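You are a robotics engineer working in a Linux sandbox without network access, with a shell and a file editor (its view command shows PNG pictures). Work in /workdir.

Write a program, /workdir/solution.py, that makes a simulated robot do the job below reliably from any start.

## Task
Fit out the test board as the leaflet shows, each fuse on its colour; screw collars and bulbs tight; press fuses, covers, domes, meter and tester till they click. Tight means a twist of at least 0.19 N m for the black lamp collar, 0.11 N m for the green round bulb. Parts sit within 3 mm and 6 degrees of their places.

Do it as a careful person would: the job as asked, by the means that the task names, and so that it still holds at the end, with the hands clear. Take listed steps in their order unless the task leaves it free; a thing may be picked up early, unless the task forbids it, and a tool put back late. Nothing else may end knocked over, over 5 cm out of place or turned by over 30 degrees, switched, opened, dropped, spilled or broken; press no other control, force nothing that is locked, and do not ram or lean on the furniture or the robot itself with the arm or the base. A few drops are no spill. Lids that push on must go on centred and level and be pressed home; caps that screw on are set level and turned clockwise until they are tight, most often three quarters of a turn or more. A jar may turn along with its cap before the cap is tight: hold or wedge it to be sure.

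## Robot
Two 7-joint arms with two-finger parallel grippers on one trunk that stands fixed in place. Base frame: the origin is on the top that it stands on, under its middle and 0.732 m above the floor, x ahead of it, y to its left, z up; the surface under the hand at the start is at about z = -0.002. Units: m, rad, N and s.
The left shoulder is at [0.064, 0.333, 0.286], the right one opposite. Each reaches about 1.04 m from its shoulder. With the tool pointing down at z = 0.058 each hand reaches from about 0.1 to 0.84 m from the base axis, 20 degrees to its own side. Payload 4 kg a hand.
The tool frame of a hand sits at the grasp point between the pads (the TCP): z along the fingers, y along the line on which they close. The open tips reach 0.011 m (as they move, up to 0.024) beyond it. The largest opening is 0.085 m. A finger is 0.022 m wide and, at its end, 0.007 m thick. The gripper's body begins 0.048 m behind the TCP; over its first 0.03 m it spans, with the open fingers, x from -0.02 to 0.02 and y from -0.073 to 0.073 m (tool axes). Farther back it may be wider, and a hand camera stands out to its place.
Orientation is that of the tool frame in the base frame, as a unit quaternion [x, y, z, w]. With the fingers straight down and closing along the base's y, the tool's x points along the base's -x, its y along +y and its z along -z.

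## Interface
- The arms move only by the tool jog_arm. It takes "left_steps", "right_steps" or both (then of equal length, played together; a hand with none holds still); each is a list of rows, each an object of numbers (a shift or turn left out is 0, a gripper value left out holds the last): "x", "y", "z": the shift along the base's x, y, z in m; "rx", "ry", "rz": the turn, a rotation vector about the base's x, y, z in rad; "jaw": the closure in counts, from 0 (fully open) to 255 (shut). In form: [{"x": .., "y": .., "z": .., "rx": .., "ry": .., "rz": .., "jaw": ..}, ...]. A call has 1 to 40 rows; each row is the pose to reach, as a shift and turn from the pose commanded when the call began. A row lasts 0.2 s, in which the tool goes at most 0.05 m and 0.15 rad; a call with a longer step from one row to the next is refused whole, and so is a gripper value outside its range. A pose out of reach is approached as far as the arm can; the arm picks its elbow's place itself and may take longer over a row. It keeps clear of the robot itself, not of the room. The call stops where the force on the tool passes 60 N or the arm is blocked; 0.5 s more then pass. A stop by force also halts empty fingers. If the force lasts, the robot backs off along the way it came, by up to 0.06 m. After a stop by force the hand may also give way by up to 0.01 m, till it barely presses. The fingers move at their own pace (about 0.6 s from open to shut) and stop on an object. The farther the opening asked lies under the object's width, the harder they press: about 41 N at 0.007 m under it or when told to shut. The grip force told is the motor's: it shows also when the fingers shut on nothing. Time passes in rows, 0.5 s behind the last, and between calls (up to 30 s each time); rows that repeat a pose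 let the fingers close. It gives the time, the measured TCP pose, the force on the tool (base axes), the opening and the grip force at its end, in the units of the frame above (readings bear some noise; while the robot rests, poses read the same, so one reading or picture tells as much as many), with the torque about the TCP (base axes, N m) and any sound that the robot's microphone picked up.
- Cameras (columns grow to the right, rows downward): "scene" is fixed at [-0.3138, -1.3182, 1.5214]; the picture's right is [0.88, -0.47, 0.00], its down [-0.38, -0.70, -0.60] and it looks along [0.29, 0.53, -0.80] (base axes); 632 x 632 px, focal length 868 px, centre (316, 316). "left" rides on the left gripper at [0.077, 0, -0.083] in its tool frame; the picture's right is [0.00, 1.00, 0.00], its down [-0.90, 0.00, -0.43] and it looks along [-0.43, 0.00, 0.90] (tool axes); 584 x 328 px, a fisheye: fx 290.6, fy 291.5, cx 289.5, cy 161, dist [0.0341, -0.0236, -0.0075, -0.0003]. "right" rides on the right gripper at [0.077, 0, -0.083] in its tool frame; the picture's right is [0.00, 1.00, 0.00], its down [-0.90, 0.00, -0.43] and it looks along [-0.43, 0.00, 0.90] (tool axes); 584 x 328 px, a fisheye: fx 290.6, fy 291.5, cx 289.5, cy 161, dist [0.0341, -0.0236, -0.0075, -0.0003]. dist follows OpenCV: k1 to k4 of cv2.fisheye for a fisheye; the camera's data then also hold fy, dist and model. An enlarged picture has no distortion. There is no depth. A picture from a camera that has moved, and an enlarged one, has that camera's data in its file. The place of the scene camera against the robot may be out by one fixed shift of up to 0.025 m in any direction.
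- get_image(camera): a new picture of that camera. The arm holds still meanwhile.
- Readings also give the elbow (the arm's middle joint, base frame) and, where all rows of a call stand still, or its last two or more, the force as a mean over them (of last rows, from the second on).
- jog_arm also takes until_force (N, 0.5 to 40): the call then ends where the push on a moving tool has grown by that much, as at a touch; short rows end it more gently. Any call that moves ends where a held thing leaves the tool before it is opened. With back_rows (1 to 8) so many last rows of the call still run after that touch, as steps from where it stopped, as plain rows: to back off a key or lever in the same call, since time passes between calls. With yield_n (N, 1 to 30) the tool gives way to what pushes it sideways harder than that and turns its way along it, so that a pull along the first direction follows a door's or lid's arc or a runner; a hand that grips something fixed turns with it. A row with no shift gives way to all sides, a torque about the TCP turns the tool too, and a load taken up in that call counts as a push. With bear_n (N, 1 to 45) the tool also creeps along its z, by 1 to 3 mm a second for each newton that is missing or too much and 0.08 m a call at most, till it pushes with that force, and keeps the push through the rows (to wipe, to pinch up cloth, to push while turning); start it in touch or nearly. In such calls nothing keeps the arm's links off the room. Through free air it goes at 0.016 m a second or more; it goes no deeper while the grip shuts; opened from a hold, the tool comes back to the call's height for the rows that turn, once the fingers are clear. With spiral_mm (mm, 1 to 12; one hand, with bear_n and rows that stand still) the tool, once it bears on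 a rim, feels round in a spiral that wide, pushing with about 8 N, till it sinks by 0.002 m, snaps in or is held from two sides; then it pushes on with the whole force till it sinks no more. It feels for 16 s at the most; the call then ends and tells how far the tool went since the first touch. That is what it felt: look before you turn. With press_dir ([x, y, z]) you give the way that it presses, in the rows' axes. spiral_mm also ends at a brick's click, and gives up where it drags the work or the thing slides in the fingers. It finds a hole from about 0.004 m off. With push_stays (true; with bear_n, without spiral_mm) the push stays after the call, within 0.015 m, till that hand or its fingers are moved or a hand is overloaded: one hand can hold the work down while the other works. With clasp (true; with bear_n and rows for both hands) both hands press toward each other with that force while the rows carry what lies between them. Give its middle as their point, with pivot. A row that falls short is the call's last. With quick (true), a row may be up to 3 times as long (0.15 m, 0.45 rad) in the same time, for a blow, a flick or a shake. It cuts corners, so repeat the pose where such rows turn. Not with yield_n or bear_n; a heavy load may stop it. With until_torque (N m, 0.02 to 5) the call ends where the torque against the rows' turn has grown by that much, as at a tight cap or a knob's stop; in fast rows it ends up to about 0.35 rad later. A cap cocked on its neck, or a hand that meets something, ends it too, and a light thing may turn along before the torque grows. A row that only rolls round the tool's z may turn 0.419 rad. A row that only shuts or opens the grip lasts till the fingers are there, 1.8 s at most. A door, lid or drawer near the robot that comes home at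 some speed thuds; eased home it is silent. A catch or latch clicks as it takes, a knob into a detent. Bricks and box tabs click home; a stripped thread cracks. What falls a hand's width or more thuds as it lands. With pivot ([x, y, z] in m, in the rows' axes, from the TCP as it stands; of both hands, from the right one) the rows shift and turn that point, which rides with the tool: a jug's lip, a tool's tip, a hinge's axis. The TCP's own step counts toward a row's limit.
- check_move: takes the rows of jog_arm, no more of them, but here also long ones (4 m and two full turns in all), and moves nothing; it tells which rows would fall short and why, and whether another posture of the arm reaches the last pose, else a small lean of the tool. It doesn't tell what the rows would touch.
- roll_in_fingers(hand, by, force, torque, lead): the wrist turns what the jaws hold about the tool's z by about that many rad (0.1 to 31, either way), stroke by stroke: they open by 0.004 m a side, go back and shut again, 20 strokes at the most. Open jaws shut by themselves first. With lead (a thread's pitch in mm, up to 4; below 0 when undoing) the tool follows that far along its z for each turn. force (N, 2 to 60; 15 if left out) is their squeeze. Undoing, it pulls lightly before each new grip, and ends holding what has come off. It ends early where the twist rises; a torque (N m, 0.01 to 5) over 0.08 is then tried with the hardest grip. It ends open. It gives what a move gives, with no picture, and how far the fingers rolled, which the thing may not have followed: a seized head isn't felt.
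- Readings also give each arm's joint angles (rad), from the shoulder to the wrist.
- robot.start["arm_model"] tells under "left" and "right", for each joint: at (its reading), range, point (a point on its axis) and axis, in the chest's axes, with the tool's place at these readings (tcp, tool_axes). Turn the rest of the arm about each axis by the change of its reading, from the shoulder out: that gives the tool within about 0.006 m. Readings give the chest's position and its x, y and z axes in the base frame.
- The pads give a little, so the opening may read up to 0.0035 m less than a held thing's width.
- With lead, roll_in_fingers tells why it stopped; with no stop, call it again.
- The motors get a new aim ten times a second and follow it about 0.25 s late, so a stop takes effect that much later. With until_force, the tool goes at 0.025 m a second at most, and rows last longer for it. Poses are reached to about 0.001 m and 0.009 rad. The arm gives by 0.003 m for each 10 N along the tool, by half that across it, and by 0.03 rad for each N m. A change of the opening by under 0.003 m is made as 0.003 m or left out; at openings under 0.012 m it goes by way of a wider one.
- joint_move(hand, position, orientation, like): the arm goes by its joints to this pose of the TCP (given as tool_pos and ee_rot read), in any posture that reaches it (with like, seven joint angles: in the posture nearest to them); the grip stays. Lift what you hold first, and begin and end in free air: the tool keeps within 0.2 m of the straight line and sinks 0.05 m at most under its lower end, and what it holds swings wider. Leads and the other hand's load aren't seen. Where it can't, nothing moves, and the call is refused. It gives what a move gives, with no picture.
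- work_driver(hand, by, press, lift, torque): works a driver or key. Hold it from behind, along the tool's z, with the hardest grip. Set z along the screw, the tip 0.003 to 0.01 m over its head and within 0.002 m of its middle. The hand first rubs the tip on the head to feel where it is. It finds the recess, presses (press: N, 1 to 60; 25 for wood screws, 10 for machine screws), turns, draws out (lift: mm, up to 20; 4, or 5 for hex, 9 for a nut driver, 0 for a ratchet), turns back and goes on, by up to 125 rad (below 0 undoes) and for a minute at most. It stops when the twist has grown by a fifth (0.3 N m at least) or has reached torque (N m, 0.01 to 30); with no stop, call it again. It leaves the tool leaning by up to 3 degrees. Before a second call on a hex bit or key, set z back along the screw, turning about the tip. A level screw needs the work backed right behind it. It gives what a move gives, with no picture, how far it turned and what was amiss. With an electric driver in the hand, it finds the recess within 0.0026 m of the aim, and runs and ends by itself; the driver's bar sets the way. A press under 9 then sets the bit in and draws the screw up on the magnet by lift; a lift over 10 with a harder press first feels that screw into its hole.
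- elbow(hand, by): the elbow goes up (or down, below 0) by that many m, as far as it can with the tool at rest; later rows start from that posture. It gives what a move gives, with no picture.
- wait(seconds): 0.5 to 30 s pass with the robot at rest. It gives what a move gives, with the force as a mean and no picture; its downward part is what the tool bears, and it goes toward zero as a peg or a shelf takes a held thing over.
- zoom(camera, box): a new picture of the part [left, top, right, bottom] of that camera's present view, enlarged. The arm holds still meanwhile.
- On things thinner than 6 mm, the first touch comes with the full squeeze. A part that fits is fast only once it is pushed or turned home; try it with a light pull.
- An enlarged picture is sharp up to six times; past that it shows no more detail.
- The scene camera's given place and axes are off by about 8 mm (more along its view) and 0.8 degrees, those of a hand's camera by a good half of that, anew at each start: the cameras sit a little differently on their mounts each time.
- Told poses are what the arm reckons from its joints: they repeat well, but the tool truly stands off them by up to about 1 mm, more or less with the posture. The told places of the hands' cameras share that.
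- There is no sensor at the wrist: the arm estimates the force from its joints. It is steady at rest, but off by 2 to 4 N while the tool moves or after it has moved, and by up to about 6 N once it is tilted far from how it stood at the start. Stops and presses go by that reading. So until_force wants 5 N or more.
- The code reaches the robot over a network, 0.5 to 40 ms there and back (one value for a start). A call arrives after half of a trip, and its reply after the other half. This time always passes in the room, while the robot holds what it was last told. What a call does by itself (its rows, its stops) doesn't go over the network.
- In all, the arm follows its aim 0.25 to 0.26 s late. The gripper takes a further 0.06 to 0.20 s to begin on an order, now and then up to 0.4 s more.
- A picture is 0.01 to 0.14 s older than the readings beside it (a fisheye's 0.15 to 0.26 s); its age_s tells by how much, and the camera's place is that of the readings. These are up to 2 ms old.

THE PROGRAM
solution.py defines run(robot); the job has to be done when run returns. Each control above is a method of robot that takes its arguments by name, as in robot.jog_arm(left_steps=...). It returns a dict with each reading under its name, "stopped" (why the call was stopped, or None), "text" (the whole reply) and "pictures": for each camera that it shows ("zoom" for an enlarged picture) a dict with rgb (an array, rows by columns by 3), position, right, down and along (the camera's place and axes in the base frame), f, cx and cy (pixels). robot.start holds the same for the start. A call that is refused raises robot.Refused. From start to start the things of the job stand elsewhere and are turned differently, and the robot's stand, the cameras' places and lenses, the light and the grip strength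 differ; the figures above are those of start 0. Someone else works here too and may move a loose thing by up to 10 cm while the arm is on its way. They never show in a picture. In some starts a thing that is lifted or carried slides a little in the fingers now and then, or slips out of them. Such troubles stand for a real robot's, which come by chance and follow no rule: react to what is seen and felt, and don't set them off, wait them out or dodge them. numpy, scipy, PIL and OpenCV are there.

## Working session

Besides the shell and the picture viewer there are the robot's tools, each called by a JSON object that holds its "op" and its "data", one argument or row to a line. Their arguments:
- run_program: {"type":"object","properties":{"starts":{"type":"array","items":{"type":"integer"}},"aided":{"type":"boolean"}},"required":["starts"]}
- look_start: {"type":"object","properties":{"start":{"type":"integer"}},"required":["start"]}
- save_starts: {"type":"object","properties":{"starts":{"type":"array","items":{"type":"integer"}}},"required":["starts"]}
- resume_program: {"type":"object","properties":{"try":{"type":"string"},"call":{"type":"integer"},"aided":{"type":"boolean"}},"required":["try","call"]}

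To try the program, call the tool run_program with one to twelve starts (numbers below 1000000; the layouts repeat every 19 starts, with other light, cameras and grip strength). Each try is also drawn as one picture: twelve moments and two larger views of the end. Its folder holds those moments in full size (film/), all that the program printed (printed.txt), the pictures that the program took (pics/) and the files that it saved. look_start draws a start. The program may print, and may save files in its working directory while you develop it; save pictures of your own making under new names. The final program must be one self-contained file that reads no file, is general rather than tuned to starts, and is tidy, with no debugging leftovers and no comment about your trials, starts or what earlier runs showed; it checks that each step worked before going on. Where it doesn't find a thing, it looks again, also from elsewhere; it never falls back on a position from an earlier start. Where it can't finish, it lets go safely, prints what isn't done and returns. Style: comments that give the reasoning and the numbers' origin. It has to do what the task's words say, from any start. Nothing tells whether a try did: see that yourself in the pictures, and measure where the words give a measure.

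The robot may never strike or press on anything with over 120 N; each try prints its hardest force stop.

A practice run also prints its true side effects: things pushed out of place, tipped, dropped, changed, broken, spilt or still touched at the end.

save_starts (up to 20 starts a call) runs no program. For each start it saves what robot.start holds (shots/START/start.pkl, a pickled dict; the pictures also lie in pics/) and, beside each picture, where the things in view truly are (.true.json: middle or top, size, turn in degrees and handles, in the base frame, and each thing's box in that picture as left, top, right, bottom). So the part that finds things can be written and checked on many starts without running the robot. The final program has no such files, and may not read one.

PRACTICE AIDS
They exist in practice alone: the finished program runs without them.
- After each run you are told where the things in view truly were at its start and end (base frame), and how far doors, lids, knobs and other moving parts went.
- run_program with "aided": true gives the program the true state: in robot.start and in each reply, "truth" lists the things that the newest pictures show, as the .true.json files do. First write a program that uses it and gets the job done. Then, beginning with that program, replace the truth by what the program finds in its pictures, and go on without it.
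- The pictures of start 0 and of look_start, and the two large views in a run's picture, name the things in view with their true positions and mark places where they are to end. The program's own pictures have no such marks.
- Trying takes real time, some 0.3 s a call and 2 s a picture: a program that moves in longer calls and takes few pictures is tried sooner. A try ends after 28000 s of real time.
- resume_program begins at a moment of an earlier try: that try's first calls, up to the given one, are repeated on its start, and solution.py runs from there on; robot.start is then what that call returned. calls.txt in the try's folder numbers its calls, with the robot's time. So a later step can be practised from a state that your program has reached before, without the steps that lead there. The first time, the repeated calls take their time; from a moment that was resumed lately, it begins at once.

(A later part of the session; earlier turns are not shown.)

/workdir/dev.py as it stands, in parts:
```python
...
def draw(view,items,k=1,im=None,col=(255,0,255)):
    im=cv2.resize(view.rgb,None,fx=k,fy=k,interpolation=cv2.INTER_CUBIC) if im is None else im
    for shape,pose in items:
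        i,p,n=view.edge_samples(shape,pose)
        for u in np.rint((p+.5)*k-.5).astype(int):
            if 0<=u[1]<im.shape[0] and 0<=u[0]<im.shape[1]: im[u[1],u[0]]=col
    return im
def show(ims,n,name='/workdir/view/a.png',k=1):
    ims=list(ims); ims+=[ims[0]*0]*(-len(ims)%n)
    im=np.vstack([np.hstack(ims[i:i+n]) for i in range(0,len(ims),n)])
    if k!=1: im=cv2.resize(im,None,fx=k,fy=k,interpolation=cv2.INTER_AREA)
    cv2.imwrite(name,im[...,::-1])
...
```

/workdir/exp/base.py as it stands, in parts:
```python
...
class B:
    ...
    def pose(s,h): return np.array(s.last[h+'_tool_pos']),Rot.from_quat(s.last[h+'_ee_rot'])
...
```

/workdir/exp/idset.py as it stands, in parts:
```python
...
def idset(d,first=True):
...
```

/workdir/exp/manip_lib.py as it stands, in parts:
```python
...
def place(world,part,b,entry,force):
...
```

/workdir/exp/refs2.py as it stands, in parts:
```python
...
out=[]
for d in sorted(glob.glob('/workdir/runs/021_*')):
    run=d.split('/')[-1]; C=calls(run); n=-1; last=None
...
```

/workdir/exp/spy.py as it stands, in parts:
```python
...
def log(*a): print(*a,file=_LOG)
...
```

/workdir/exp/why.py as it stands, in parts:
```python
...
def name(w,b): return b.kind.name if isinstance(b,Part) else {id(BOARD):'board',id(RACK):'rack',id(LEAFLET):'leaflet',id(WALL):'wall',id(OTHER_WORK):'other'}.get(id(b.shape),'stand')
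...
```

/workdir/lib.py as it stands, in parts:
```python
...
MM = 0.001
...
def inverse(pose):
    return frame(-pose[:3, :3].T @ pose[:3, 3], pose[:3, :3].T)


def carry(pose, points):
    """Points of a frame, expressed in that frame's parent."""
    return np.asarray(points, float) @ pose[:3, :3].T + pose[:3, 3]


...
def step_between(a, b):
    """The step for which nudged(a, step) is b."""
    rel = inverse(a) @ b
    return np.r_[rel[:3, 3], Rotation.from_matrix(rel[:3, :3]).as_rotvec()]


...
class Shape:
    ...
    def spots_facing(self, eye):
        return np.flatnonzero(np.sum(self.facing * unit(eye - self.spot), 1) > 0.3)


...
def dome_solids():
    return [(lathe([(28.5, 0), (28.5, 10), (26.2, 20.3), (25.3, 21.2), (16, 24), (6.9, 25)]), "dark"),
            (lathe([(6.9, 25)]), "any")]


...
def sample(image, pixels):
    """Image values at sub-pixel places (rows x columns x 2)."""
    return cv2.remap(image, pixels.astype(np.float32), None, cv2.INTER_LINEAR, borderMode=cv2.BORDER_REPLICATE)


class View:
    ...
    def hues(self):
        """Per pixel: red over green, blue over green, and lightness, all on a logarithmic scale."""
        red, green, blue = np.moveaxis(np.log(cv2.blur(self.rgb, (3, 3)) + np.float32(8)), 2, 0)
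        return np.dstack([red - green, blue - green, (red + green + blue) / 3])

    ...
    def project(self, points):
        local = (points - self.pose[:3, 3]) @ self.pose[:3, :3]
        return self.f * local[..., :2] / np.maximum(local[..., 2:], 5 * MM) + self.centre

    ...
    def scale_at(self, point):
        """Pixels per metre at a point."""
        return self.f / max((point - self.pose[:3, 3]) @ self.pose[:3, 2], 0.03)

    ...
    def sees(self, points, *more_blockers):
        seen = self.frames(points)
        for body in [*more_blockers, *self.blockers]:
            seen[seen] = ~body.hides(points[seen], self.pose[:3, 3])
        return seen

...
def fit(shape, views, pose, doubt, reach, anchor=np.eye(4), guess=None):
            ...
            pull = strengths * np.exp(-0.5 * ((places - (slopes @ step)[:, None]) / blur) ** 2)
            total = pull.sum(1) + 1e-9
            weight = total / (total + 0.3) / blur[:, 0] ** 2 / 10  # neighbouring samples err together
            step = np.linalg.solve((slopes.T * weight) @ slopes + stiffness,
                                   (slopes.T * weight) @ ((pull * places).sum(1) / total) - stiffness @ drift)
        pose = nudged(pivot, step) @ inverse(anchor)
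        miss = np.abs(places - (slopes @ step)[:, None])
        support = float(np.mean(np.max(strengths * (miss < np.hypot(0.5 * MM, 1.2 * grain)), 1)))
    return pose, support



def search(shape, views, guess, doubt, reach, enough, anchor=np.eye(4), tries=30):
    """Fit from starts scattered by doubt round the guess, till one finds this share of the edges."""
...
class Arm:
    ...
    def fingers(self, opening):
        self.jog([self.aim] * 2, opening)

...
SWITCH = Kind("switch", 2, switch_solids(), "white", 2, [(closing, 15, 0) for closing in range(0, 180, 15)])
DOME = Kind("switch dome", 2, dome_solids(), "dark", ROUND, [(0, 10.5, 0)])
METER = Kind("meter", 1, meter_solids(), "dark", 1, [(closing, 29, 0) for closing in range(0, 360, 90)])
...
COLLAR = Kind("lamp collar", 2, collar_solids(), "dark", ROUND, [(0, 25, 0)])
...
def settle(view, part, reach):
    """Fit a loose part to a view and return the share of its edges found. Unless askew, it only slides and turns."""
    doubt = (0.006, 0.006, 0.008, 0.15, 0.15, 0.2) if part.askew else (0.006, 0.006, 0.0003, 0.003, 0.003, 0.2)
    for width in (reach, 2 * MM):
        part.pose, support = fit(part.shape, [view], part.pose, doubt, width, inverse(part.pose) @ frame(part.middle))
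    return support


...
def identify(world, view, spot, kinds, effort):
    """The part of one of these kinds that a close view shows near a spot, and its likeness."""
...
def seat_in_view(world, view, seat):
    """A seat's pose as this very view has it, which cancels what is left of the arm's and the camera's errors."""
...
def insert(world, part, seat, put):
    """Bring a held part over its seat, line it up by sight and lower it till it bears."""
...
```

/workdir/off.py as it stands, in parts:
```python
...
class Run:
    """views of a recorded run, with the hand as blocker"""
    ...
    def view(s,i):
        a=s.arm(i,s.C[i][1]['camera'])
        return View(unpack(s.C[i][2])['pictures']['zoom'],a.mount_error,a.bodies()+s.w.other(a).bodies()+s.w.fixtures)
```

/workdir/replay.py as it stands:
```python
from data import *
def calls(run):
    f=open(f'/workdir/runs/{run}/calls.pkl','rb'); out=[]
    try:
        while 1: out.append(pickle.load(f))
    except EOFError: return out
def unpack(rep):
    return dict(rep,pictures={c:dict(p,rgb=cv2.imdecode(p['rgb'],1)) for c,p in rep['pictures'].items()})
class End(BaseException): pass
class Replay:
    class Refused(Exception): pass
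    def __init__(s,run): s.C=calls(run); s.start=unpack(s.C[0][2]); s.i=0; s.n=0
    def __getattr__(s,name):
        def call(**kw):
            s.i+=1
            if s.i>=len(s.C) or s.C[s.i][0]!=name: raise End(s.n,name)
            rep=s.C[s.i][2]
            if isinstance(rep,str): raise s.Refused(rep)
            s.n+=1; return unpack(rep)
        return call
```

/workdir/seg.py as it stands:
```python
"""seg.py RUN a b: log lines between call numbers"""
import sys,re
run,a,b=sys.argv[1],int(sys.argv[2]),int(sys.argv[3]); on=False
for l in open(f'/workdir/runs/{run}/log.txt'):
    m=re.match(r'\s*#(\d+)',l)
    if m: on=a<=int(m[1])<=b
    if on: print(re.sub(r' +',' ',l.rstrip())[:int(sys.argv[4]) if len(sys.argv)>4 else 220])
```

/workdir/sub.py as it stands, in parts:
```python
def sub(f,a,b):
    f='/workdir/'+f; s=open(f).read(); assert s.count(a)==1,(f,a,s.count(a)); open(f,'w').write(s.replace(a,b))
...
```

```bash
cd /workdir && cat off.py; grep -n "^def " dev.py; grep -n "def switch_solids" -A9 src/15_things.py;  grep -n "def board_solids" -A28 src/15_things.py; python3 seg.py 021_start143 141 161 165 | grep -v "identify\|zoom\|joint_m"
```

```text
"""offline world from a run's snapshot: w,steps=world_of(dir,n)"""
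from fake import *
import lib
from replay import unpack
_s=open('/workdir/exp/spy.py').read(); exec(_s[_s.index('def snapshot'):_s.index('_SNAP={}')])
def world_of(d,n=None):
    S=pickle.load(open((d if d[0]=='/' else '/workdir/runs/'+d)+'/snap.pkl','rb')); s=S[max(S) if n is None else min(S) if n==0 else n]
    return restore(Fake(s['fix'][0][1],[]),s)
class Run:
    """views of a recorded run, with the hand as blocker"""
    def __init__(s,d,upto=9999):
        s.d=d; s.C=[]; f=open(f'/workdir/runs/{d}/calls.pkl','rb')
        try:
            while len(s.C)<=upto:
                c=pickle.load(f)
                if not isinstance(c[2],str): s.C.append(c)
        except EOFError: pass
        s.w,s.steps=world_of(d,0)
    def arm(s,i,h):
        while h+'_tool_pos' not in s.C[i][2]: i-=1
        for a in s.w.arms: a.note(s.C[i][2])
        return s.w.arms[HANDS.index(h)]
    def view(s,i):
        a=s.arm(i,s.C[i][1]['camera'])
        return View(unpack(s.C[i][2])['pictures']['zoom'],a.mount_error,a.bodies()+s.w.other(a).bodies()+s.w.fixtures)
5:def draw(view,items,k=1,im=None,col=(255,0,255)):
12:def show(ims,n,name='/workdir/view/a.png',k=1):
17:def toolpose(p): return frame(p['tp'],Rotation.from_quat(p['tq']).as_matrix())
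18:def fitgeo(shape,obs,reach=1.0,ids=None):
50:def switch_solids():
51-    return [(lathe([(21, 0), (21, 14.5), (19.5, 16)]), "white"),
52-            (lathe([(6, 16), (6, 25), (5, 26)]), "any"),
53-            (lathe([(2.5, 26), (2.5, 35), (1.2, 39)]), "any"),
54-            (lathe([(3, 16.3)], y=14), "any"), (lathe([(3, 16.3)], y=-14), "any")]
55-
56-
57-def dome_solids():
58-    return [(lathe([(28.5, 0), (28.5, 10), (26.2, 20.3), (25.3, 21.2), (16, 24), (6.9, 25)]), "dark"),
59-            (lathe([(6.9, 25)]), "any")]
11:def board_solids():
12-    t, p, s = BOARD_TOP, PLINTH_TOP, SOCKET_TOP
13-    solids = [(block((-108.5, 100), (-190, 188.5), (0, t)), "any"),
14-              (block(span(6.3, 5.8), (-142, 190), (t + 1.4, t + 2)), "white"),
15-              (block(span(ROW, 60), span(SOCKET_Y, 60), (t + 2, s)), "white"),
16-              (block(span(ROW, 53.4), span(METER_Y, 53.4), (t, 35)), "dark"),
17-              (block(span(ROW, 45.4), span(METER_Y, 45.4), (35, 35)), "any"),
18-              (block(span(ROW + 11, 9.2), span(SOCKET_Y, 5.2), (s, s)), "any")]
19-    for side in (-1, 1):
20-        solids.append((block(span(ROW - 11, 5.2), span(SOCKET_Y + 11 * side, 7.6), (s, s)), "any"))
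21-    for y in FUSE_Y:
22-        solids += [(block(span(-ROW, 84), span(y, 40), (t, p), 1.5), "white"),
23-                   (block(span(-ROW, 28), span(y, 20), (p, p)), "any")]
24-        for end, side in itertools.product((-1, 1), repeat=2):
25-            solids.append((block(span(-ROW + 22 * end, 7.7), span(y + 12.4 * side, 1.8), (p, 40)), "any"))
26-    for y in RING_Y:
27-        for x, inner in ((-ROW, 22.8), (ROW, 20.7)):
28-            solids += [(lathe([(34, t), (34, p - 1), (33, p)], x, y), "any"),
29-                       (lathe([(24.5, p), (24.5, p + 5)], x, y), "any"),
30-                       (lathe([(inner, p + 5)], x, y), "any")]
31-    return solids
32-
33-
34-def lying(points, height):
35-    """A turned body laid along x, its axis at this height."""
36-    return points[:, [2, 0, 1]] + (0, 0, height)
37-
38-
39-def fuse_solids(colour):
 settle 0.89 [ 203.27 -363.92 33.16]
 #146 300.3 jog_arm l {'rows': 4, 'dz': -0.7} [ 205.1 -362.3 117.9] F [0.4, -1.9, -1.6] Tz 0.07 w 31.3 0.1
 #147 302.6 jog_arm l {'until_force': 8.0, 'rows': 9, 'dz': -33.6} [ 205.1 -361.8 84.2] F [0.6, 1.1, -0.7] Tz 0.06 w 31.3 0.1
 settle 0.88 [ 203.46 -363.9 32.96]
 #149 303.9 jog_arm l {'rows': 3, 'dz': -0.4} [ 205.9 -360.8 83.5] F [-0.7, 0.2, -2.1] Tz 0.1 w 31.3 0.0
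 #150 306.2 jog_arm l {'until_force': 8.0, 'rows': 9, 'dz': -34.2} [ 206.4 -363.5 49.1] F [0.7, 1.1, -0.5] Tz 0.2 w 31.3 0.1
 #151 307.3 jog_arm l {'rows': 2, 'dz': 0.0} [ 206.5 -363.5 49.3] F [0.4, 1.5, -0.3] Tz 0.21 w 20.8 44.6
 #152 308.8 jog_arm l {'rows': 5, 'dz': 70.0} [ 206.1 -363.7 119.6] F [0.4, -0.4, -1.9] Tz -0.01 w 20.8 44.7
 in hand 0.78 [-0.44 -0.24 0.15 4.73 -7.51 2.56]
 board 0.88 [ 0.49 0.17 -0.88]
 #155 311.6 jog_arm l {'rows': 5, 'dz': -50.0} [ 202.6 -364.2 64.4] F [-1.0, 1.9, -1.0] Tz 0.13 w 20.8 45.0
 in hand 0.83 [-0.71 0.15 0.22 0.5 -7.16 5.73]
 board 0.84 [ 1.22 1.21 -0.9 ]
 #157 313.5 jog_arm l {'until_force': 8.0, 'rows': 7, 'dz': -23.1} [ 203.3 -364.2 51.8] F [-0.5, 2.1, -2.3] Tz 0.18 w 20.8 45.2 stopped in row 6 (left hand): touch
 lowered [ 0.33 -0.29 7.93]
 #158 316.0 jog_arm l {'bear_n': 22, 'rows': 10, 'dz': 0.0} [ 204. -364.3 44.9] F [-1.6, 12.7, 21.3] Tz 0.12 w 20.8 44.8 heard: snap
 #159 318.5 jog_arm l {'bear_n': 6, 'rows': 10, 'dz': 0.0} [ 204.1 -364.2 44.9] F [0.1, 4.3, 5.2] Tz 0.12 w 20.8 45.0
 #160 320.1 jog_arm l {'rows': 2, 'dz': 0.0} [ 204.1 -364.1 44.8] F [-0.1, 0.4, -2.3] Tz 0.09 w 31.3 0.2
 #161 321.6 jog_arm l {'rows': 5, 'dz': 70.0} [ 203.1 -364.4 108.7] F [-0.6, -0.7, -2.5] Tz 0.01 w 31.3 0.0
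CHECKPOINT 161 cpu 42 real 451
== blue fuse left lean 45 cost 4.71 3.19 to [-52. 34.]
```

```bash
cd /workdir && cat > exp/t20.py <<'EOF'
import sys; sys.path.insert(0,'/workdir')
from off import *
from dev import draw,show
np.set_printoptions(precision=2,suppress=True,linewidth=200)
R=Run('021_start148',262); w=R.w; seat=R.steps[2][0]; ims=[]
for i in (232,236,239,250):
    v=R.view(i); place=seat_in_view(w,v,seat)
    for dz in (.0003,.008):
        p,s=search(SWITCH.shape,[v],place,(.002,.002,dz,.03,.03,.05),4*MM,.9,tries=10)
        print(i,dz,round(s,2),step_between(place,p)*1e3)
        c=v.project(carry(place,(0,0,.015))).astype(int); r=int(v.scale_at(place[:3,3])*.04); k=3
        im=draw(v,[(SWITCH.shape,p)],k)[max(c[1]-r,0)*k:(c[1]+r)*k,max(c[0]-r,0)*k:(c[0]+r)*k]; ims.append(cv2.resize(im,(350,350)))
show(ims[::2]+ims[1::2],4)
EOF
python3 exp/t20.py
```

```text
  board 0.53 [ 0.75 -0.21 -0.19]
232 0.0003 0.68 [ 0.52  0.02  0.27 15.97  0.66 11.42]
232 0.008 0.75 [  0.47  -2.28   2.58 -10.41   3.27   6.79]
  board 0.58 [ 0.67  0.13 -0.09]
236 0.0003 0.74 [ 0.29 -0.41  0.31 10.23  7.14  2.2 ]
236 0.008 0.78 [ 0.88 -1.59  2.29 -4.63  2.28  3.24]
  board 0.56 [ 0.76  0.17 -0.14]
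239 0.0003 0.69 [ 0.14 -0.23  0.3  16.07 11.05 -0.22]
239 0.008 0.75 [ 1.08 -1.87  2.48 -9.9  -0.93 -5.02]
  board 0.56 [ 0.9  -0.07  0.17]
250 0.0003 0.73 [  0.01   0.46   0.32  10.23  13.95 -14.45]
250 0.008 0.79 [ 1.21 -0.73  2.35 -7.56 -2.64 -7.96]
```

View /workdir/view/a.png

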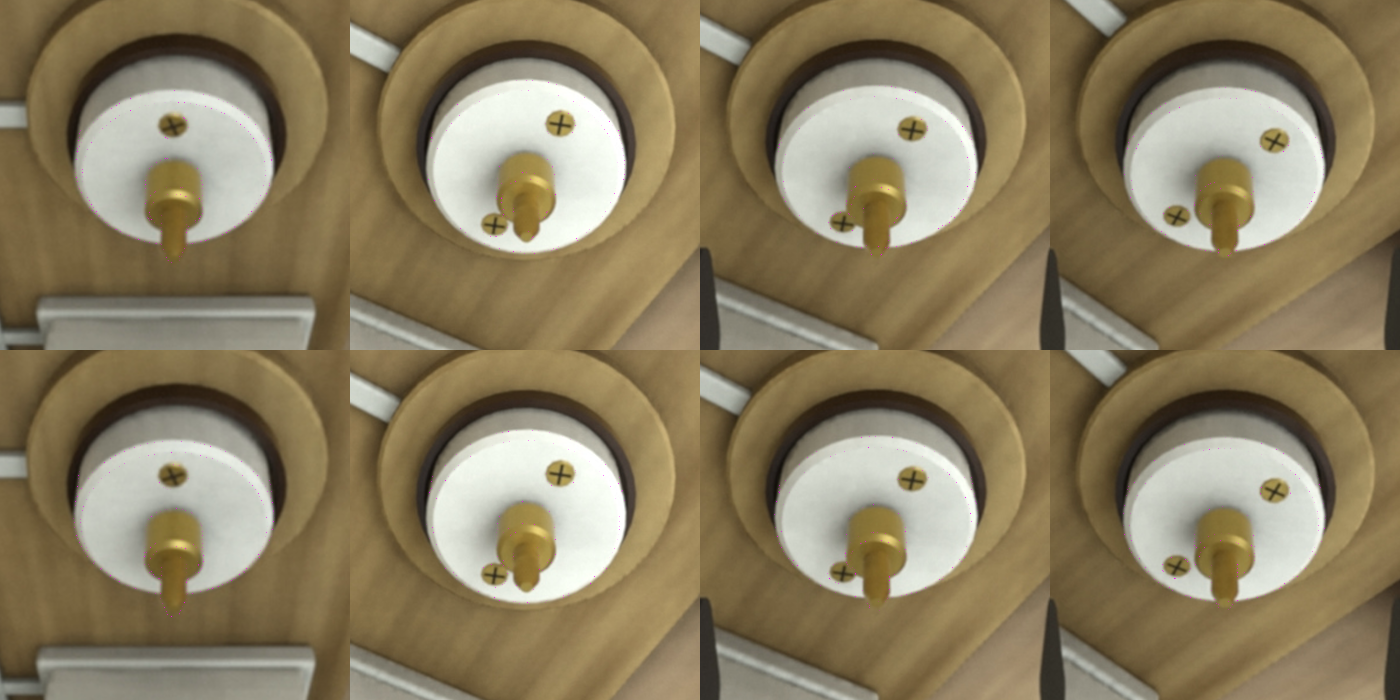

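```bash
cd /workdir && python3 seg.py 021_start148 394 412 150 | grep -v "identify [12] None"; cat exp/seen.py | head -30; python3 exp/seen.py 4 021_start148,476,-430,10,8
```

```text
 #394 zoom r
 board 0.7 [-0.07 -0.99 0.5 ]
 inspect 0.69 [-0.14 -0.27 -0.79 5.09 1.07 -1.61]
CHECKPOINT 394 cpu 75 real 1032
== lamp collar right lean 0 cost 0.02 0.16 to [ 52. -138.]
 #395 739.6 jog_arm r {'rows': 2, 'dz': 0.0} [ 353.8 -423. 131.3] F [-1.2, 0.5, 0.6] Tz -0.11 w 54.4 0.0
 #396 745.0 joint_move r {} [ 476.7 -373. 105.9] F [-0.9, 0.0, 2.0] Tz 0.05 w 54.4 0.1
 #397 zoom r
 #398 zoom r
 settle 0.83 [ 477.39 -374. 10.78]
 #399 747.7 jog_arm r {'until_force': 8.0, 'rows': 10, 'dz': -35.6} [ 477.6 -374. 70.2] F [-1.2, 0.5, 2.0] Tz -0.05 w 54.4 0.0
 #400 zoom r
 settle 0.07 [ 472.97 -380.73 10.79]
SETBACK the lamp collar is not where it was
CHECKPOINT 400 cpu 76 real 1045
 #401 749.3 jog_arm r {'rows': 5, 'dz': 70.0} [ 477.2 -373.8 140.2] F [0.6, -0.2, -0.6] Tz -0.04 w 54.4 0.2
hunt 0 [172. 11. 0.] ['lamp collar']
 #402 754.0 joint_move r {} [ 460.7 -340.3 439.5] F [0.6, 0.9, 1.5] Tz -0.04 w 54.4 0.1
 #403 zoom r
 #404 zoom r
 identify 0 switch dome 0.8 [ 472.47 -431.68 15.17]
FOUND switch dome [ 474.81 -432.1 9.46] 0 False
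 #405 zoom r
 identify 2 lamp collar 0.45 [ 363.76 -277.27 27.17]
 #406 zoom r
 identify 2 lamp collar 0.49 [ 402.65 -240.08 27.17]
 #407 zoom r
 identify 2 lamp collar 0.33 [ 305.73 -248.84 27.17]
 #408 zoom r
 #409 zoom r
 identify 2 lamp collar 0.44 [ 400.65 -320.15 27.17]
 #410 zoom r
 identify 2 lamp collar 0.5 [ 313.01 -205.27 27.17]
 #411 zoom r
 #412 zoom r
 identify 2 lamp collar 0.25 [ 360.44 -481.59 27.17]
"""seen.py RUN x y z [n]: the n pictures of a run that show a spot largest -> view/a.png"""
import sys; sys.path.insert(0,'/workdir')
from off import *
def seen(R,spot,n=3,r=.13,size=450,over=True):
    C=[]
    for i,c in enumerate(R.C):
        if c[0]=='zoom':
            v=R.view(i)
            if v.without(*R.w.fixtures).sees(spot[None])[0]: C.append((v.scale_at(spot),i,v))
    out=[];eyes=[]
    for sc,i,v in sorted(C,key=lambda c:-c[0]):
        if any(np.linalg.norm(v.pose[:3,3]-e)<.08 for e in eyes): continue
        eyes.append(v.pose[:3,3]); p=v.project(spot); k=size/(2*r*sc)
        im=cv2.warpAffine(v.rgb,np.array([[k,0,size/2-k*p[0]],[0,k,size/2-k*p[1]]]),(size,size),flags=cv2.INTER_CUBIC)
        if over:
          for b in R.w.fixtures+R.w.parts:
            _,q,_=v.without(b).edge_samples(b.shape,b.pose)
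            for u in np.rint((q-p)*k+size/2).astype(int):
                if 0<=u.min() and u.max()<size: im[u[1],u[0]]=(255,0,255)
        cv2.putText(im,'%s #%d'%(R.d[-3:],i),(3,18),0,.6,(255,0,255),2); out.append(im)
        if len(out)==n: break
    return out
if __name__=='__main__':
    ims=[]
    for a in sys.argv[2:]:
        d,x,y,z,n=a.split(','); ims+=seen(Run(d),np.array([x,y,z],float),int(n))
    show(ims,int(sys.argv[1]))Traceback (most recent call last):
  File "/workdir/exp/seen.py", line 27, in <module>
    show(ims,int(sys.argv[1]))
    ~~~~^^^^^^^^^^^^^^^^^^^^^^
  File "/workdir/dev.py", line 13, in show
    ims=list(ims); ims+=[ims[0]*0]*(-len(ims)%n)
                         ~~~^^^
IndexError: list index out of range
```

View /workdir/view/a.png

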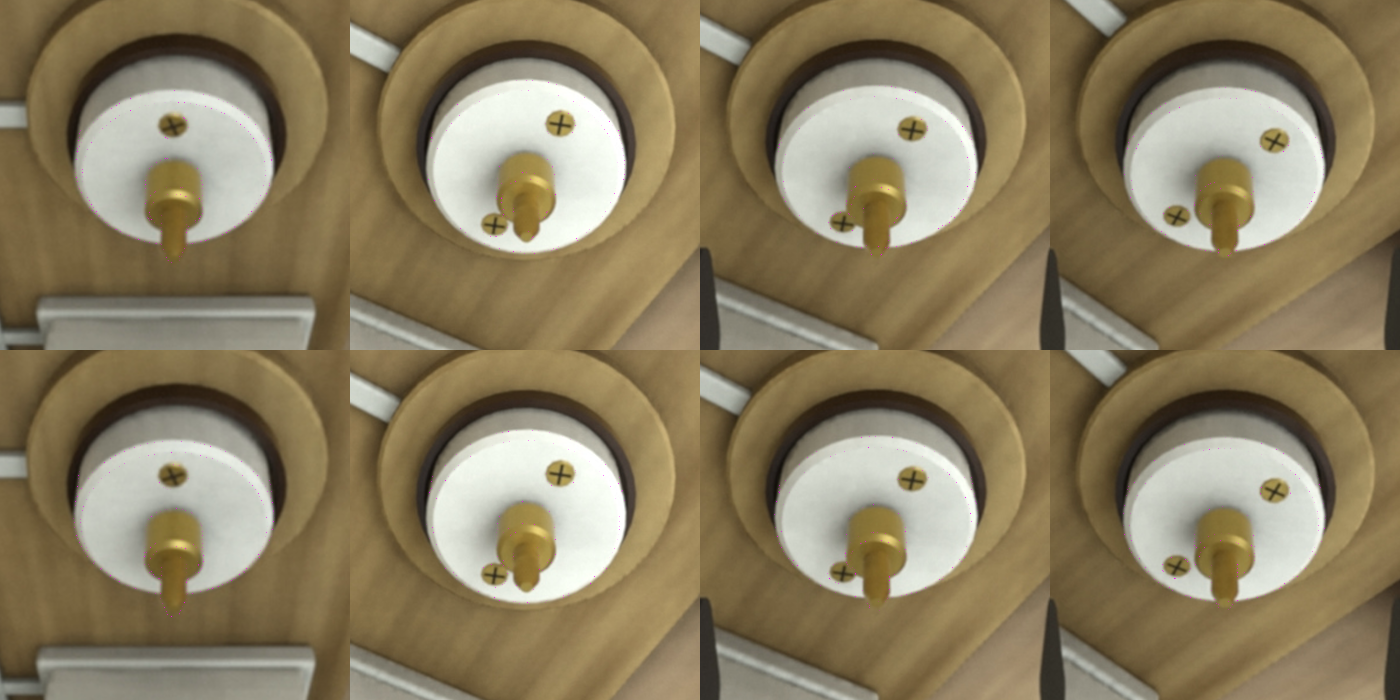

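```bash
cd /workdir && sed -n '/def hues/,/def project/p' src/20_view.py | head -40; cat exp/idset.py exp/t19.py | cut -c1-200
```

```text
    def hues(self):
        """Per pixel: red over green, blue over green, and lightness, all on a logarithmic scale."""
        red, green, blue = np.moveaxis(np.log(cv2.blur(self.rgb, (3, 3)) + np.float32(8)), 2, 0)
        return np.dstack([red - green, blue - green, (red + green + blue) / 3])

    def tints(self):
        """Which pixels have each of the parts' colours. The limits lie between the colours' measured ranges."""
        warm, cold, light = np.moveaxis(self.hues, 2, 0)
        red, dark = warm + 0.4 * cold > 0.6, light < np.percentile(light, 75) - 0.6
        vivid = {"red": red, "orange": (warm > 0.28) & (warm - 0.4 * cold > 0.52) & (cold < -0.25) & ~red,
                 "yellow": (warm < 0.4) & (cold < -0.62), "green": (warm < -0.3) & (cold < 0), "blue": cold > 0.22}
        plain = ~np.any(list(vivid.values()), 0)
        wood = np.percentile(cold[~dark], 30)  # porcelain is less yellow than the wood round it
        return vivid | {"dark": plain & dark, "white": plain & ~dark & (cold > wood + 0.04)}

    def blurred(self, pixels):
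        step = round(4 * np.log(pixels))
        if step not in self.blurs:
            self.blurs[step] = cv2.GaussianBlur(self.log, (0, 0), np.exp(step / 4))
        return self.blurs[step]

    def without(self, *bodies):
        """The same view for looking at bodies that are among its blockers."""
        view = copy.copy(self)
        view.blockers = [b for b in self.blockers if b not in bodies]
        return view

    def toward(self, spot):
        """The same view with only the blockers that matter within 70 mm of a spot, which makes it quicker."""
        points = spot + lathe([(r, z) for r in (15, 35, 55, 70) for z in (-10, 15)], sides=16) * MM
        return self.without(*[body for body in self.blockers if not body.hides(points, self.pose[:3, 3]).any()])

    def project(self, points):
"""all recognise() views of recorded runs before the first checkpoint, labelled with the snapshot's parts"""
import sys,re,glob; sys.path.insert(0,'/workdir')
from off import *
def idset(d,first=True):
    R=Run(d); out=[]; n=None
    for l in open(f'/workdir/runs/{d}/log.txt'):
        if first and l.startswith('CHECKPOINT'): break
        m=re.match(r'  #(\d+) zoom',l)
        if m: n=int(m[1])
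        elif l.startswith('  identify') and n:
            spot=np.array(l.split('[')[1].strip(' ]\n').split(),float)*MM; v=R.view(n); v.n=n; n=None
            near=[p for p in R.w.parts if np.linalg.norm(p.middle-spot)<.03]
            p=near[0] if near else None
            if d[-3:]=='122' and np.linalg.norm(spot[:2]-(.21,-.839))<.02: p=Part(HOLDER,None,True)
            if p and p.askew and p.kind is HOLDER: p.askew=False; p.pose=shift(*spot[:2],R.w.bench)
            out.append((v.without(*R.w.low_fixtures()),spot,p))
    return R.w,out
RUNS=[os.path.basename(d) for d in sorted(glob.glob('/workdir/runs/018_*'))]
if __name__=='__main__':
    S={}; OBS={}
    for d in RUNS:
        w,L=idset(d)
        for v,spot,p in L:
            if p:
                q=copy.copy(p); lk=settle(v,q,4*MM); c=v.colour_match(q.shape,q.pose)[0]; S.setdefault(p.kind.name,[]).append((lk,c)); OBS.setdefault(p.kind,[]).append((v,q.pose))
    for k,a in S.items(): a=np.array(a); print('%-12s %2d support'%(k,len(a)),np.percentile(a[:,0],[0,20,50]),'colour',np.percentile(a[:,1],[0,20,50]))
    for k in (HOLDER,DOME,COLLAR,SWITCH): print(k.name); fitgeo(k.shape,OBS[k])
    from exp.t16 import crop
    show([crop(v,Body(k.shape,P).middle,.04,330,[Body(k.shape,P)]) for k in (HOLDER,DOME) for v,P in OBS[k][::5][:4]],4)
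import sys; sys.path.insert(0,'/workdir')
from exp.idset import *
T={};F=[]
for d in RUNS:
    w,L=idset(d); w.parts=[]
    for v,spot,p in L:
        q,lk=identify(w,v,spot,KINDS,0)
        if p and q and q.kind is p.kind: T.setdefault(p.kind.name,[]).append(round(lk,2))
        elif p: print('MISS',d,v.n,p.kind.name,q and q.kind.name,round(lk,2))
        elif q: F.append((round(float(lk),2),q.kind.name,d[-3:],v.n))
for k in T: print(k,np.sort(T[k])[:4])
print(sorted(F)[::-1][:8])
```

```bash
cd /workdir && cat > exp/t21.py <<'EOF'
import sys; sys.path.insert(0,'/workdir')
from exp.idset import *
np.set_printoptions(precision=2,suppress=True,linewidth=200)
for d in [os.path.basename(d) for d in sorted(glob.glob('/workdir/runs/018_*')+glob.glob('/workdir/runs/021_*'))]:
    w,L=idset(d); w.parts=[]; out=d[-3:]
    for v,spot,p in sorted([l for l in L if l[2] and l[2].kind in (DOME,COLLAR,METER)],key=lambda l:l[2].kind.name):
        q=copy.copy(p); settle(v,q,4*MM); sh=q.shape
        i=sh.spots_facing(carry(inverse(q.pose),v.pose[:3,3])); i=i[(sh.colours[i]=='dark')&(sh.facing[i]@q.pose[2,:3]>.1)]; i=i[v.sees(carry(q.pose,sh.spot[i]),q)]
        h=sample(v.hues,v.project(carry(q.pose,sh.spot[i]))); dark=h[:,2]<np.percentile(v.hues[...,2],75)-.6
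        lk=[identify(w,v,spot,[k],0)[1] for k in (DOME,COLLAR)]
        out+=' | %s %s %d/%d'%(p.kind.name.split()[-1][:3],np.rint(100*np.percentile(h[dark,0],[10,50,90])).astype(int),lk[0]*100,lk[1]*100)
    print(re.sub(' +',' ',out))
EOF
python3 exp/t21.py
```

```text
Traceback (most recent call last):
  File "/workdir/exp/t21.py", line 9, in <module>
    h=sample(v.hues,v.project(carry(q.pose,sh.spot[i]))); dark=h[:,2]<np.percentile(v.hues[...,2],75)-.6
  File "/workdir/lib.py", line 359, in sample
    return cv2.remap(image, pixels.astype(np.float32), None, cv2.INTER_LINEAR, borderMode=cv2.BORDER_REPLICATE)
           ~~~~~~~~~^^^^^^^^^^^^^^^^^^^^^^^^^^^^^^^^^^^^^^^^^^^^^^^^^^^^^^^^^^^^^^^^^^^^^^^^^^^^^^^^^^^^^^^^^^^
cv2.error: OpenCV(4.12.0) /io/opencv/modules/imgproc/src/imgwarp.cpp:1821: error: (-215:Assertion failed) ((map1.type() == CV_32FC2 || map1.type() == CV_16SC2) && map2.empty()) || (map1.type() == CV_32FC1 && map2.type() == CV_32FC1) in function 'remap'
```

```bash
cd /workdir && sed -i 's/v.project(carry(q.pose,sh.spot\[i\]))); dark/v.project(carry(q.pose,sh.spot[i]))[None])[0]; dark/' exp/t21.py && python3 exp/t21.py
```

```text
114 | col [ 3 7 14] 60/86 | col [ 3 7 14] 77/84 | met [ 6 10 16] 26/24 | dom [24 32 38] 71/32 | dom [29 36 40] 81/30 | dom [31 37 40] 92/33
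117 | col [ 2 5 10] 80/91 | col [3 5 9] 75/90 | met [ 4 6 11] 25/24 | dom [24 29 33] 90/30 | dom [23 30 35] 83/29
119 | col [-4 -2 2] 65/77 | col [-5 -3 1] 60/84 | met [-6 -4 -1] 23/24 | dom [17 27 32] 63/21 | dom [18 27 31] 73/34
121 | col [-11 -8 -2] 66/83 | col [-11 -9 -4] 57/87 | met [-9 -7 0] 21/16 | dom [14 22 29] 75/28 | dom [19 24 28] 95/28 | dom [18 26 28] 96/37
122 | col [-5 -3 4] 59/87 | col [-5 -2 5] 73/81 | met [-1 1 8] 24/24 | dom [19 29 35] 91/31 | dom [17 25 32] 76/27
125 | col [-3 0 6] 80/87 | col [0 2 7] 73/87 | met [0 4 7] 29/24 | dom [20 29 33] 72/21 | dom [19 28 32] 70/33
126 | col [0 2 9] 71/88 | col [0 2 9] 79/93 | met [-3 -2 8] 27/22 | dom [18 28 34] 80/34 | dom [28 34 37] 89/26 | dom [30 37 40] 91/27
131 | col [ 0 2 10] 57/88 | col [0 2 8] 78/87 | met [-1 2 7] 25/26 | dom [26 34 40] 94/34 | dom [27 34 37] 92/31
133 | col [-6 -3 3] 63/89 | col [-7 -3 3] 80/94 | met [-5 -2 5] 28/24 | dom [10 20 26] 83/39 | dom [14 23 28] 94/34
134 | col [-4 0 6] 60/88 | col [-10 -7 0] 81/89 | met [-3 0 7] 25/23 | dom [16 23 28] 71/28 | dom [11 15 21] 50/23 | dom [10 17 19] 84/30
135 | col [-4 0 5] 65/85 | col [-4 -1 5] 75/87 | met [ 2 5 13] 21/25 | dom [25 32 35] 91/32 | dom [22 30 35] 76/25
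139 | col [-1 2 7] 75/84 | col [-3 0 6] 46/82 | met [11 13 21] 28/24 | dom [32 40 43] 84/20 | dom [17 28 34] 86/30
142 | col [-2 2 8] 57/84 | col [-1 2 10] 44/81 | met [ 0 3 13] 25/23 | dom [22 28 35] 83/18 | dom [19 30 34] 56/27 | dom [19 26 32] 81/29
143 | col [0 4 9] 73/87 | col [ 0 4 11] 81/90 | met [ 0 1 10] 23/20 | dom [27 34 39] 70/24 | dom [26 37 42] 69/25
146 | col [-5 -1 3] 62/87 | col [-6 -2 3] 74/87 | met [-5 0 8] 21/18 | dom [20 28 33] 83/29 | dom [14 26 33] 68/30
147 | col [-1 2 8] 76/80 | col [0 2 6] 0/0 | col [ 4 7 14] 69/82 | met [ 7 8 13] 22/17 | dom [24 32 38] 74/26 | dom [19 26 34] 88/32
148 | col [-6 -5 5] 71/75 | col [-7 -4 5] 80/86 | met [-5 -4 3] 24/23 | dom [13 20 24] 81/30 | dom [17 24 25] 91/26
149 | col [-2 1 6] 61/80 | col [-1 2 7] 62/83 | met [-1 2 7] 29/24 | dom [21 27 33] 84/30 | dom [22 30 35] 50/27 | dom [21 26 31] 76/26
150 | col [ 0 1 14] 60/87 | col [ 0 2 10] 76/83 | met [ 0 3 10] 21/24 | dom [24 30 34] 87/31 | dom [24 31 34] 91/33
151 | col [ 4 7 13] 55/85 | col [ 5 7 13] 72/84 | met [ 4 7 17] 22/19 | dom [29 36 38] 75/21 | dom [25 36 42] 51/19 | dom [25 33 39] 85/29
```

```bash
cd /workdir && cat > exp/stats.py <<'EOF'
import sys,re,glob,numpy as np
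S={}
for d in sorted(glob.glob('/workdir/runs/'+sys.argv[1])):
    k=None
    for l in open(d+'/log.txt'):
        t=l.split()
        if not t: continue
        if t[0]=='==': k=re.match(r'== (.*) (left|right)',l)[1].split()[-1]
        elif k and t[0] in('settle','inspect','in'):
            S.setdefault((k,t[0]),[]).append(float(t[2 if t[0]=='in' else 1]))
            if t[0]=='inspect':
                o=np.array(l.split('[')[1].strip(']\n ').split(),float); S.setdefault((k,'off'),[]).append([np.linalg.norm(o[:3]),np.hypot(*o[3:5])*.0573,abs(o[5])*.0573])
                if k=='switch' and len(sys.argv)>2: print(d[-3:],'%.1f'%(o[5]*.0573),end=' | ')
print()
for k in sorted({k for k,_ in S}):
    print(k,*['%s %s'%(w,np.rint(100*np.sort(S[k,w])[:16 if k=='bulb' else 4]).astype(int)) for w in('settle','in','inspect') if (k,w) in S],np.sort(S[k,'off'],0)[-3:].T.round(1).tolist() if (k,'off') in S else '')
EOF
python3 exp/stats.py '021_*' 1; ls runs/021_start147; grep -h "at the end" -r runs/021_start147 --include=*.txt | head -2 | cut -c1-300
```

```text
133 -2.9 | 133 -0.6 | 134 0.2 | 134 -0.4 | 135 0.0 | 135 -0.3 | 139 0.2 | 139 0.6 | 142 0.0 | 142 0.3 | 143 -0.1 | 143 0.5 | 146 -0.1 | 146 -0.2 | 147 -3.9 | 147 -0.8 | 148 -0.3 | 148 0.4 | 148 -0.1 | 149 -0.2 | 149 -0.2 | 150 -0.3 | 150 0.7 | 151 -0.2 | 151 -0.4 | 
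bulb settle [48 50 52 55 58 60 62 63 64 69 74 74 75 76 76 77] in [48 56 64 68 77 77 80 82 82 82 83 84 85 85 86 86] inspect [69 74 90 91 91 92 92 92 93 93 94 94 94 94 94 94] [[2.4, 5.0, 7.0], [0.8, 1.5, 1.5], [0.2, 0.2, 0.3]]
collar settle [ 7 80 81 81] in [76 80 81 81] inspect [69 74 76 77] [[0.8, 0.8, 0.9], [1.2, 1.4, 1.6], [0.4, 0.4, 0.5]]
cover settle [85 85 86 88] in [75 75 76 76] 
dome settle [82 85 86 87] in [80 81 82 84] 
fuse settle [ 2 64 67 69] in [73 74 75 75] 
holder settle [74 74 76 77] in [61 63 64 64] inspect [75 81 83 84] [[0.9, 1.0, 1.4], [0.7, 0.8, 4.1], [0.2, 0.3, 0.4]]
meter settle [ 4 86 87 90] in [89 89 90 90] 
switch settle [65 72 72 74] in [63 67 71 73] inspect [67 68 72 73] [[2.8, 3.0, 3.3], [0.7, 0.7, 0.8], [0.8, 2.9, 3.9]]
tester settle [81 82 83 86] in [81 81 82 83] 
calls.pkl
calls.txt
film
film.png
log.txt
pics
printed.txt
snap.pkl
solution.py
```

```bash
cd /workdir && cat > exp/t22.py <<'EOF'
import sys,re; sys.path.insert(0,'/workdir')
from off import *
from dev import show
ims=[]
for d in ('021_start147','021_start133'):
    L=open(f'runs/{d}/log.txt').read().split('== switch ')[1].split('CHECKPOINT')[0]
    ids=[int(x) for x in re.findall(r'#(\d+) zoom',L)][-4:]
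    print(d,L.split('\n')[0]); print(*[re.sub(' +',' ',l)[:130] for l in L.split('\n') if re.match(r'  (settle|in hand|inspect|lowered)',l)],sep='\n')
    R=Run(d,ids[-1])
    for i in ids: im=R.view(i).rgb.copy(); cv2.putText(im,str(i),(3,18),0,.7,(255,0,255),2); ims.append(im)
show(ims,4,k=.6)
EOF
python3 exp/t22.py
```

```text
021_start147 left lean 0 cost 0.06 0.76 to [-52. -52.]
 settle 0.85 [576.14 293.81 11.14]
 settle 0.87 [576.4 293.85 12.05]
 in hand 0.76 [-0.14 -0.02 -1.01 1. -8.93 3.97]
 in hand 0.81 [-0.45 0.02 -0.32 1.33 -4.57 3.5 ]
 lowered [-0.13 0.26 0.85]
 inspect 0.67 [ -0.23 -0.08 2.14 -4.91 4.6 -67.65]
021_start133 right lean 9 cost 0.5 1.19 to [ -52. -138.]
 settle 0.92 [257.22 -50.45 12.63]
 settle 0.92 [257.46 -50.03 13.28]
 in hand 0.8 [-0.45 0.42 -0.3 1.38 3.62 -0.07]
 in hand 0.86 [-0.39 0.09 0.15 5.02 -4.74 -0.16]
 lowered [ 0.13 -0.1 1.24]
 inspect 0.8 [ 0.29 -0.53 2.29 -14.08 4.35 -51.31]
```

View /workdir/view/a.png

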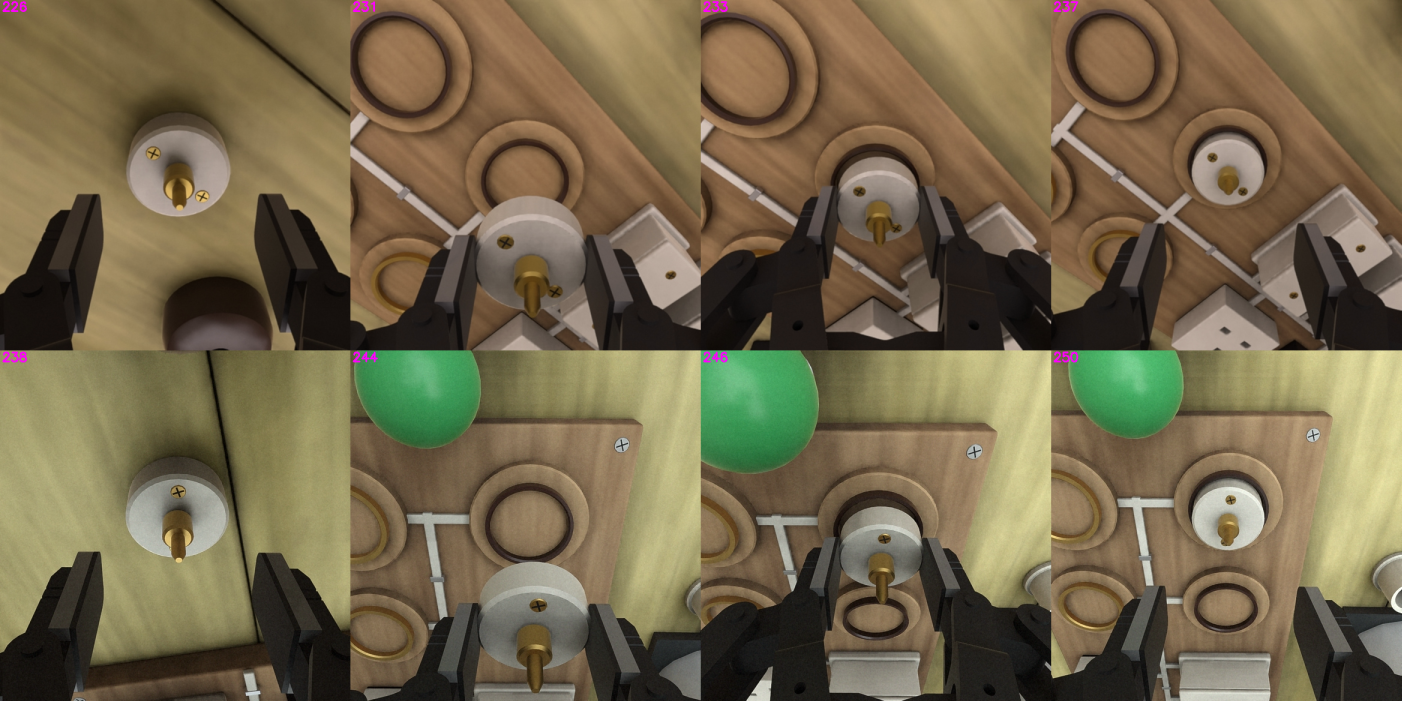

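```bash
cd /workdir
cat sub.py; cat > /tmp/e1.py <<'EOF'
import sys; sys.path.insert(0,'/workdir')
from sub import *
sub('20_view','''        return vivid | {"dark": plain & dark, "white": plain & ~dark & (cold > wood + 0.04)}''',
'''        return vivid | {"dark": plain & dark, "brown": plain & dark & (warm > 0.12),
                        "white": plain & ~dark & (cold > wood + 0.04)}''')
sub('20_view','''    return pose, support



def search''','''    return pose, support


def search''')
sub('15_things','''(16, 24), (6.9, 25)]), "dark")''','''(16, 24), (6.9, 25)]), "brown")''')
sub('15_things','''[(21, 0), (21, 14.5), (19.5, 16)]''','''[(21.25, 0), (21.25, 14.5), (19.75, 16)]''')
sub('45_kinds','''dome_solids(), "dark"''','''dome_solids(), "brown"''')
EOF
python3 /tmp/e1.py
```

```text
def sub(f,a,b):
    f='/workdir/'+f; s=open(f).read(); assert s.count(a)==1,(f,a,s.count(a)); open(f,'w').write(s.replace(a,b))
def between(f,a,b,new):
    f='/workdir/'+f; s=open(f).read(); i=s.index(a); j=s.index(b,i+1) if b else len(s); open(f,'w').write(s[:i]+new+s[j:])Traceback (most recent call last):
  File "/tmp/e1.py", line 3, in <module>
    sub('20_view','''        return vivid | {"dark": plain & dark, "white": plain & ~dark & (cold > wood + 0.04)}''',
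    ~~~^^^^^^^^^^^^^^^^^^^^^^^^^^^^^^^^^^^^^^^^^^^^^^^^^^^^^^^^^^^^^^^^^^^^^^^^^^^^^^^^^^^^^^^^^^^^^^^^^^^^^^^^^^^^^^
    '''        return vivid | {"dark": plain & dark, "brown": plain & dark & (warm > 0.12),
    ^^^^^^^^^^^^^^^^^^^^^^^^^^^^^^^^^^^^^^^^^^^^^^^^^^^^^^^^^^^^^^^^^^^^^^^^^^^^^^^^^^^^^^^
                            "white": plain & ~dark & (cold > wood + 0.04)}''')
                            ^^^^^^^^^^^^^^^^^^^^^^^^^^^^^^^^^^^^^^^^^^^^^^^^^^
  File "/workdir/sub.py", line 2, in sub
    f='/workdir/'+f; s=open(f).read(); assert s.count(a)==1,(f,a,s.count(a)); open(f,'w').write(s.replace(a,b))
                       ~~~~^^^
FileNotFoundError: [Errno 2] No such file or directory: '/workdir/20_view'
```

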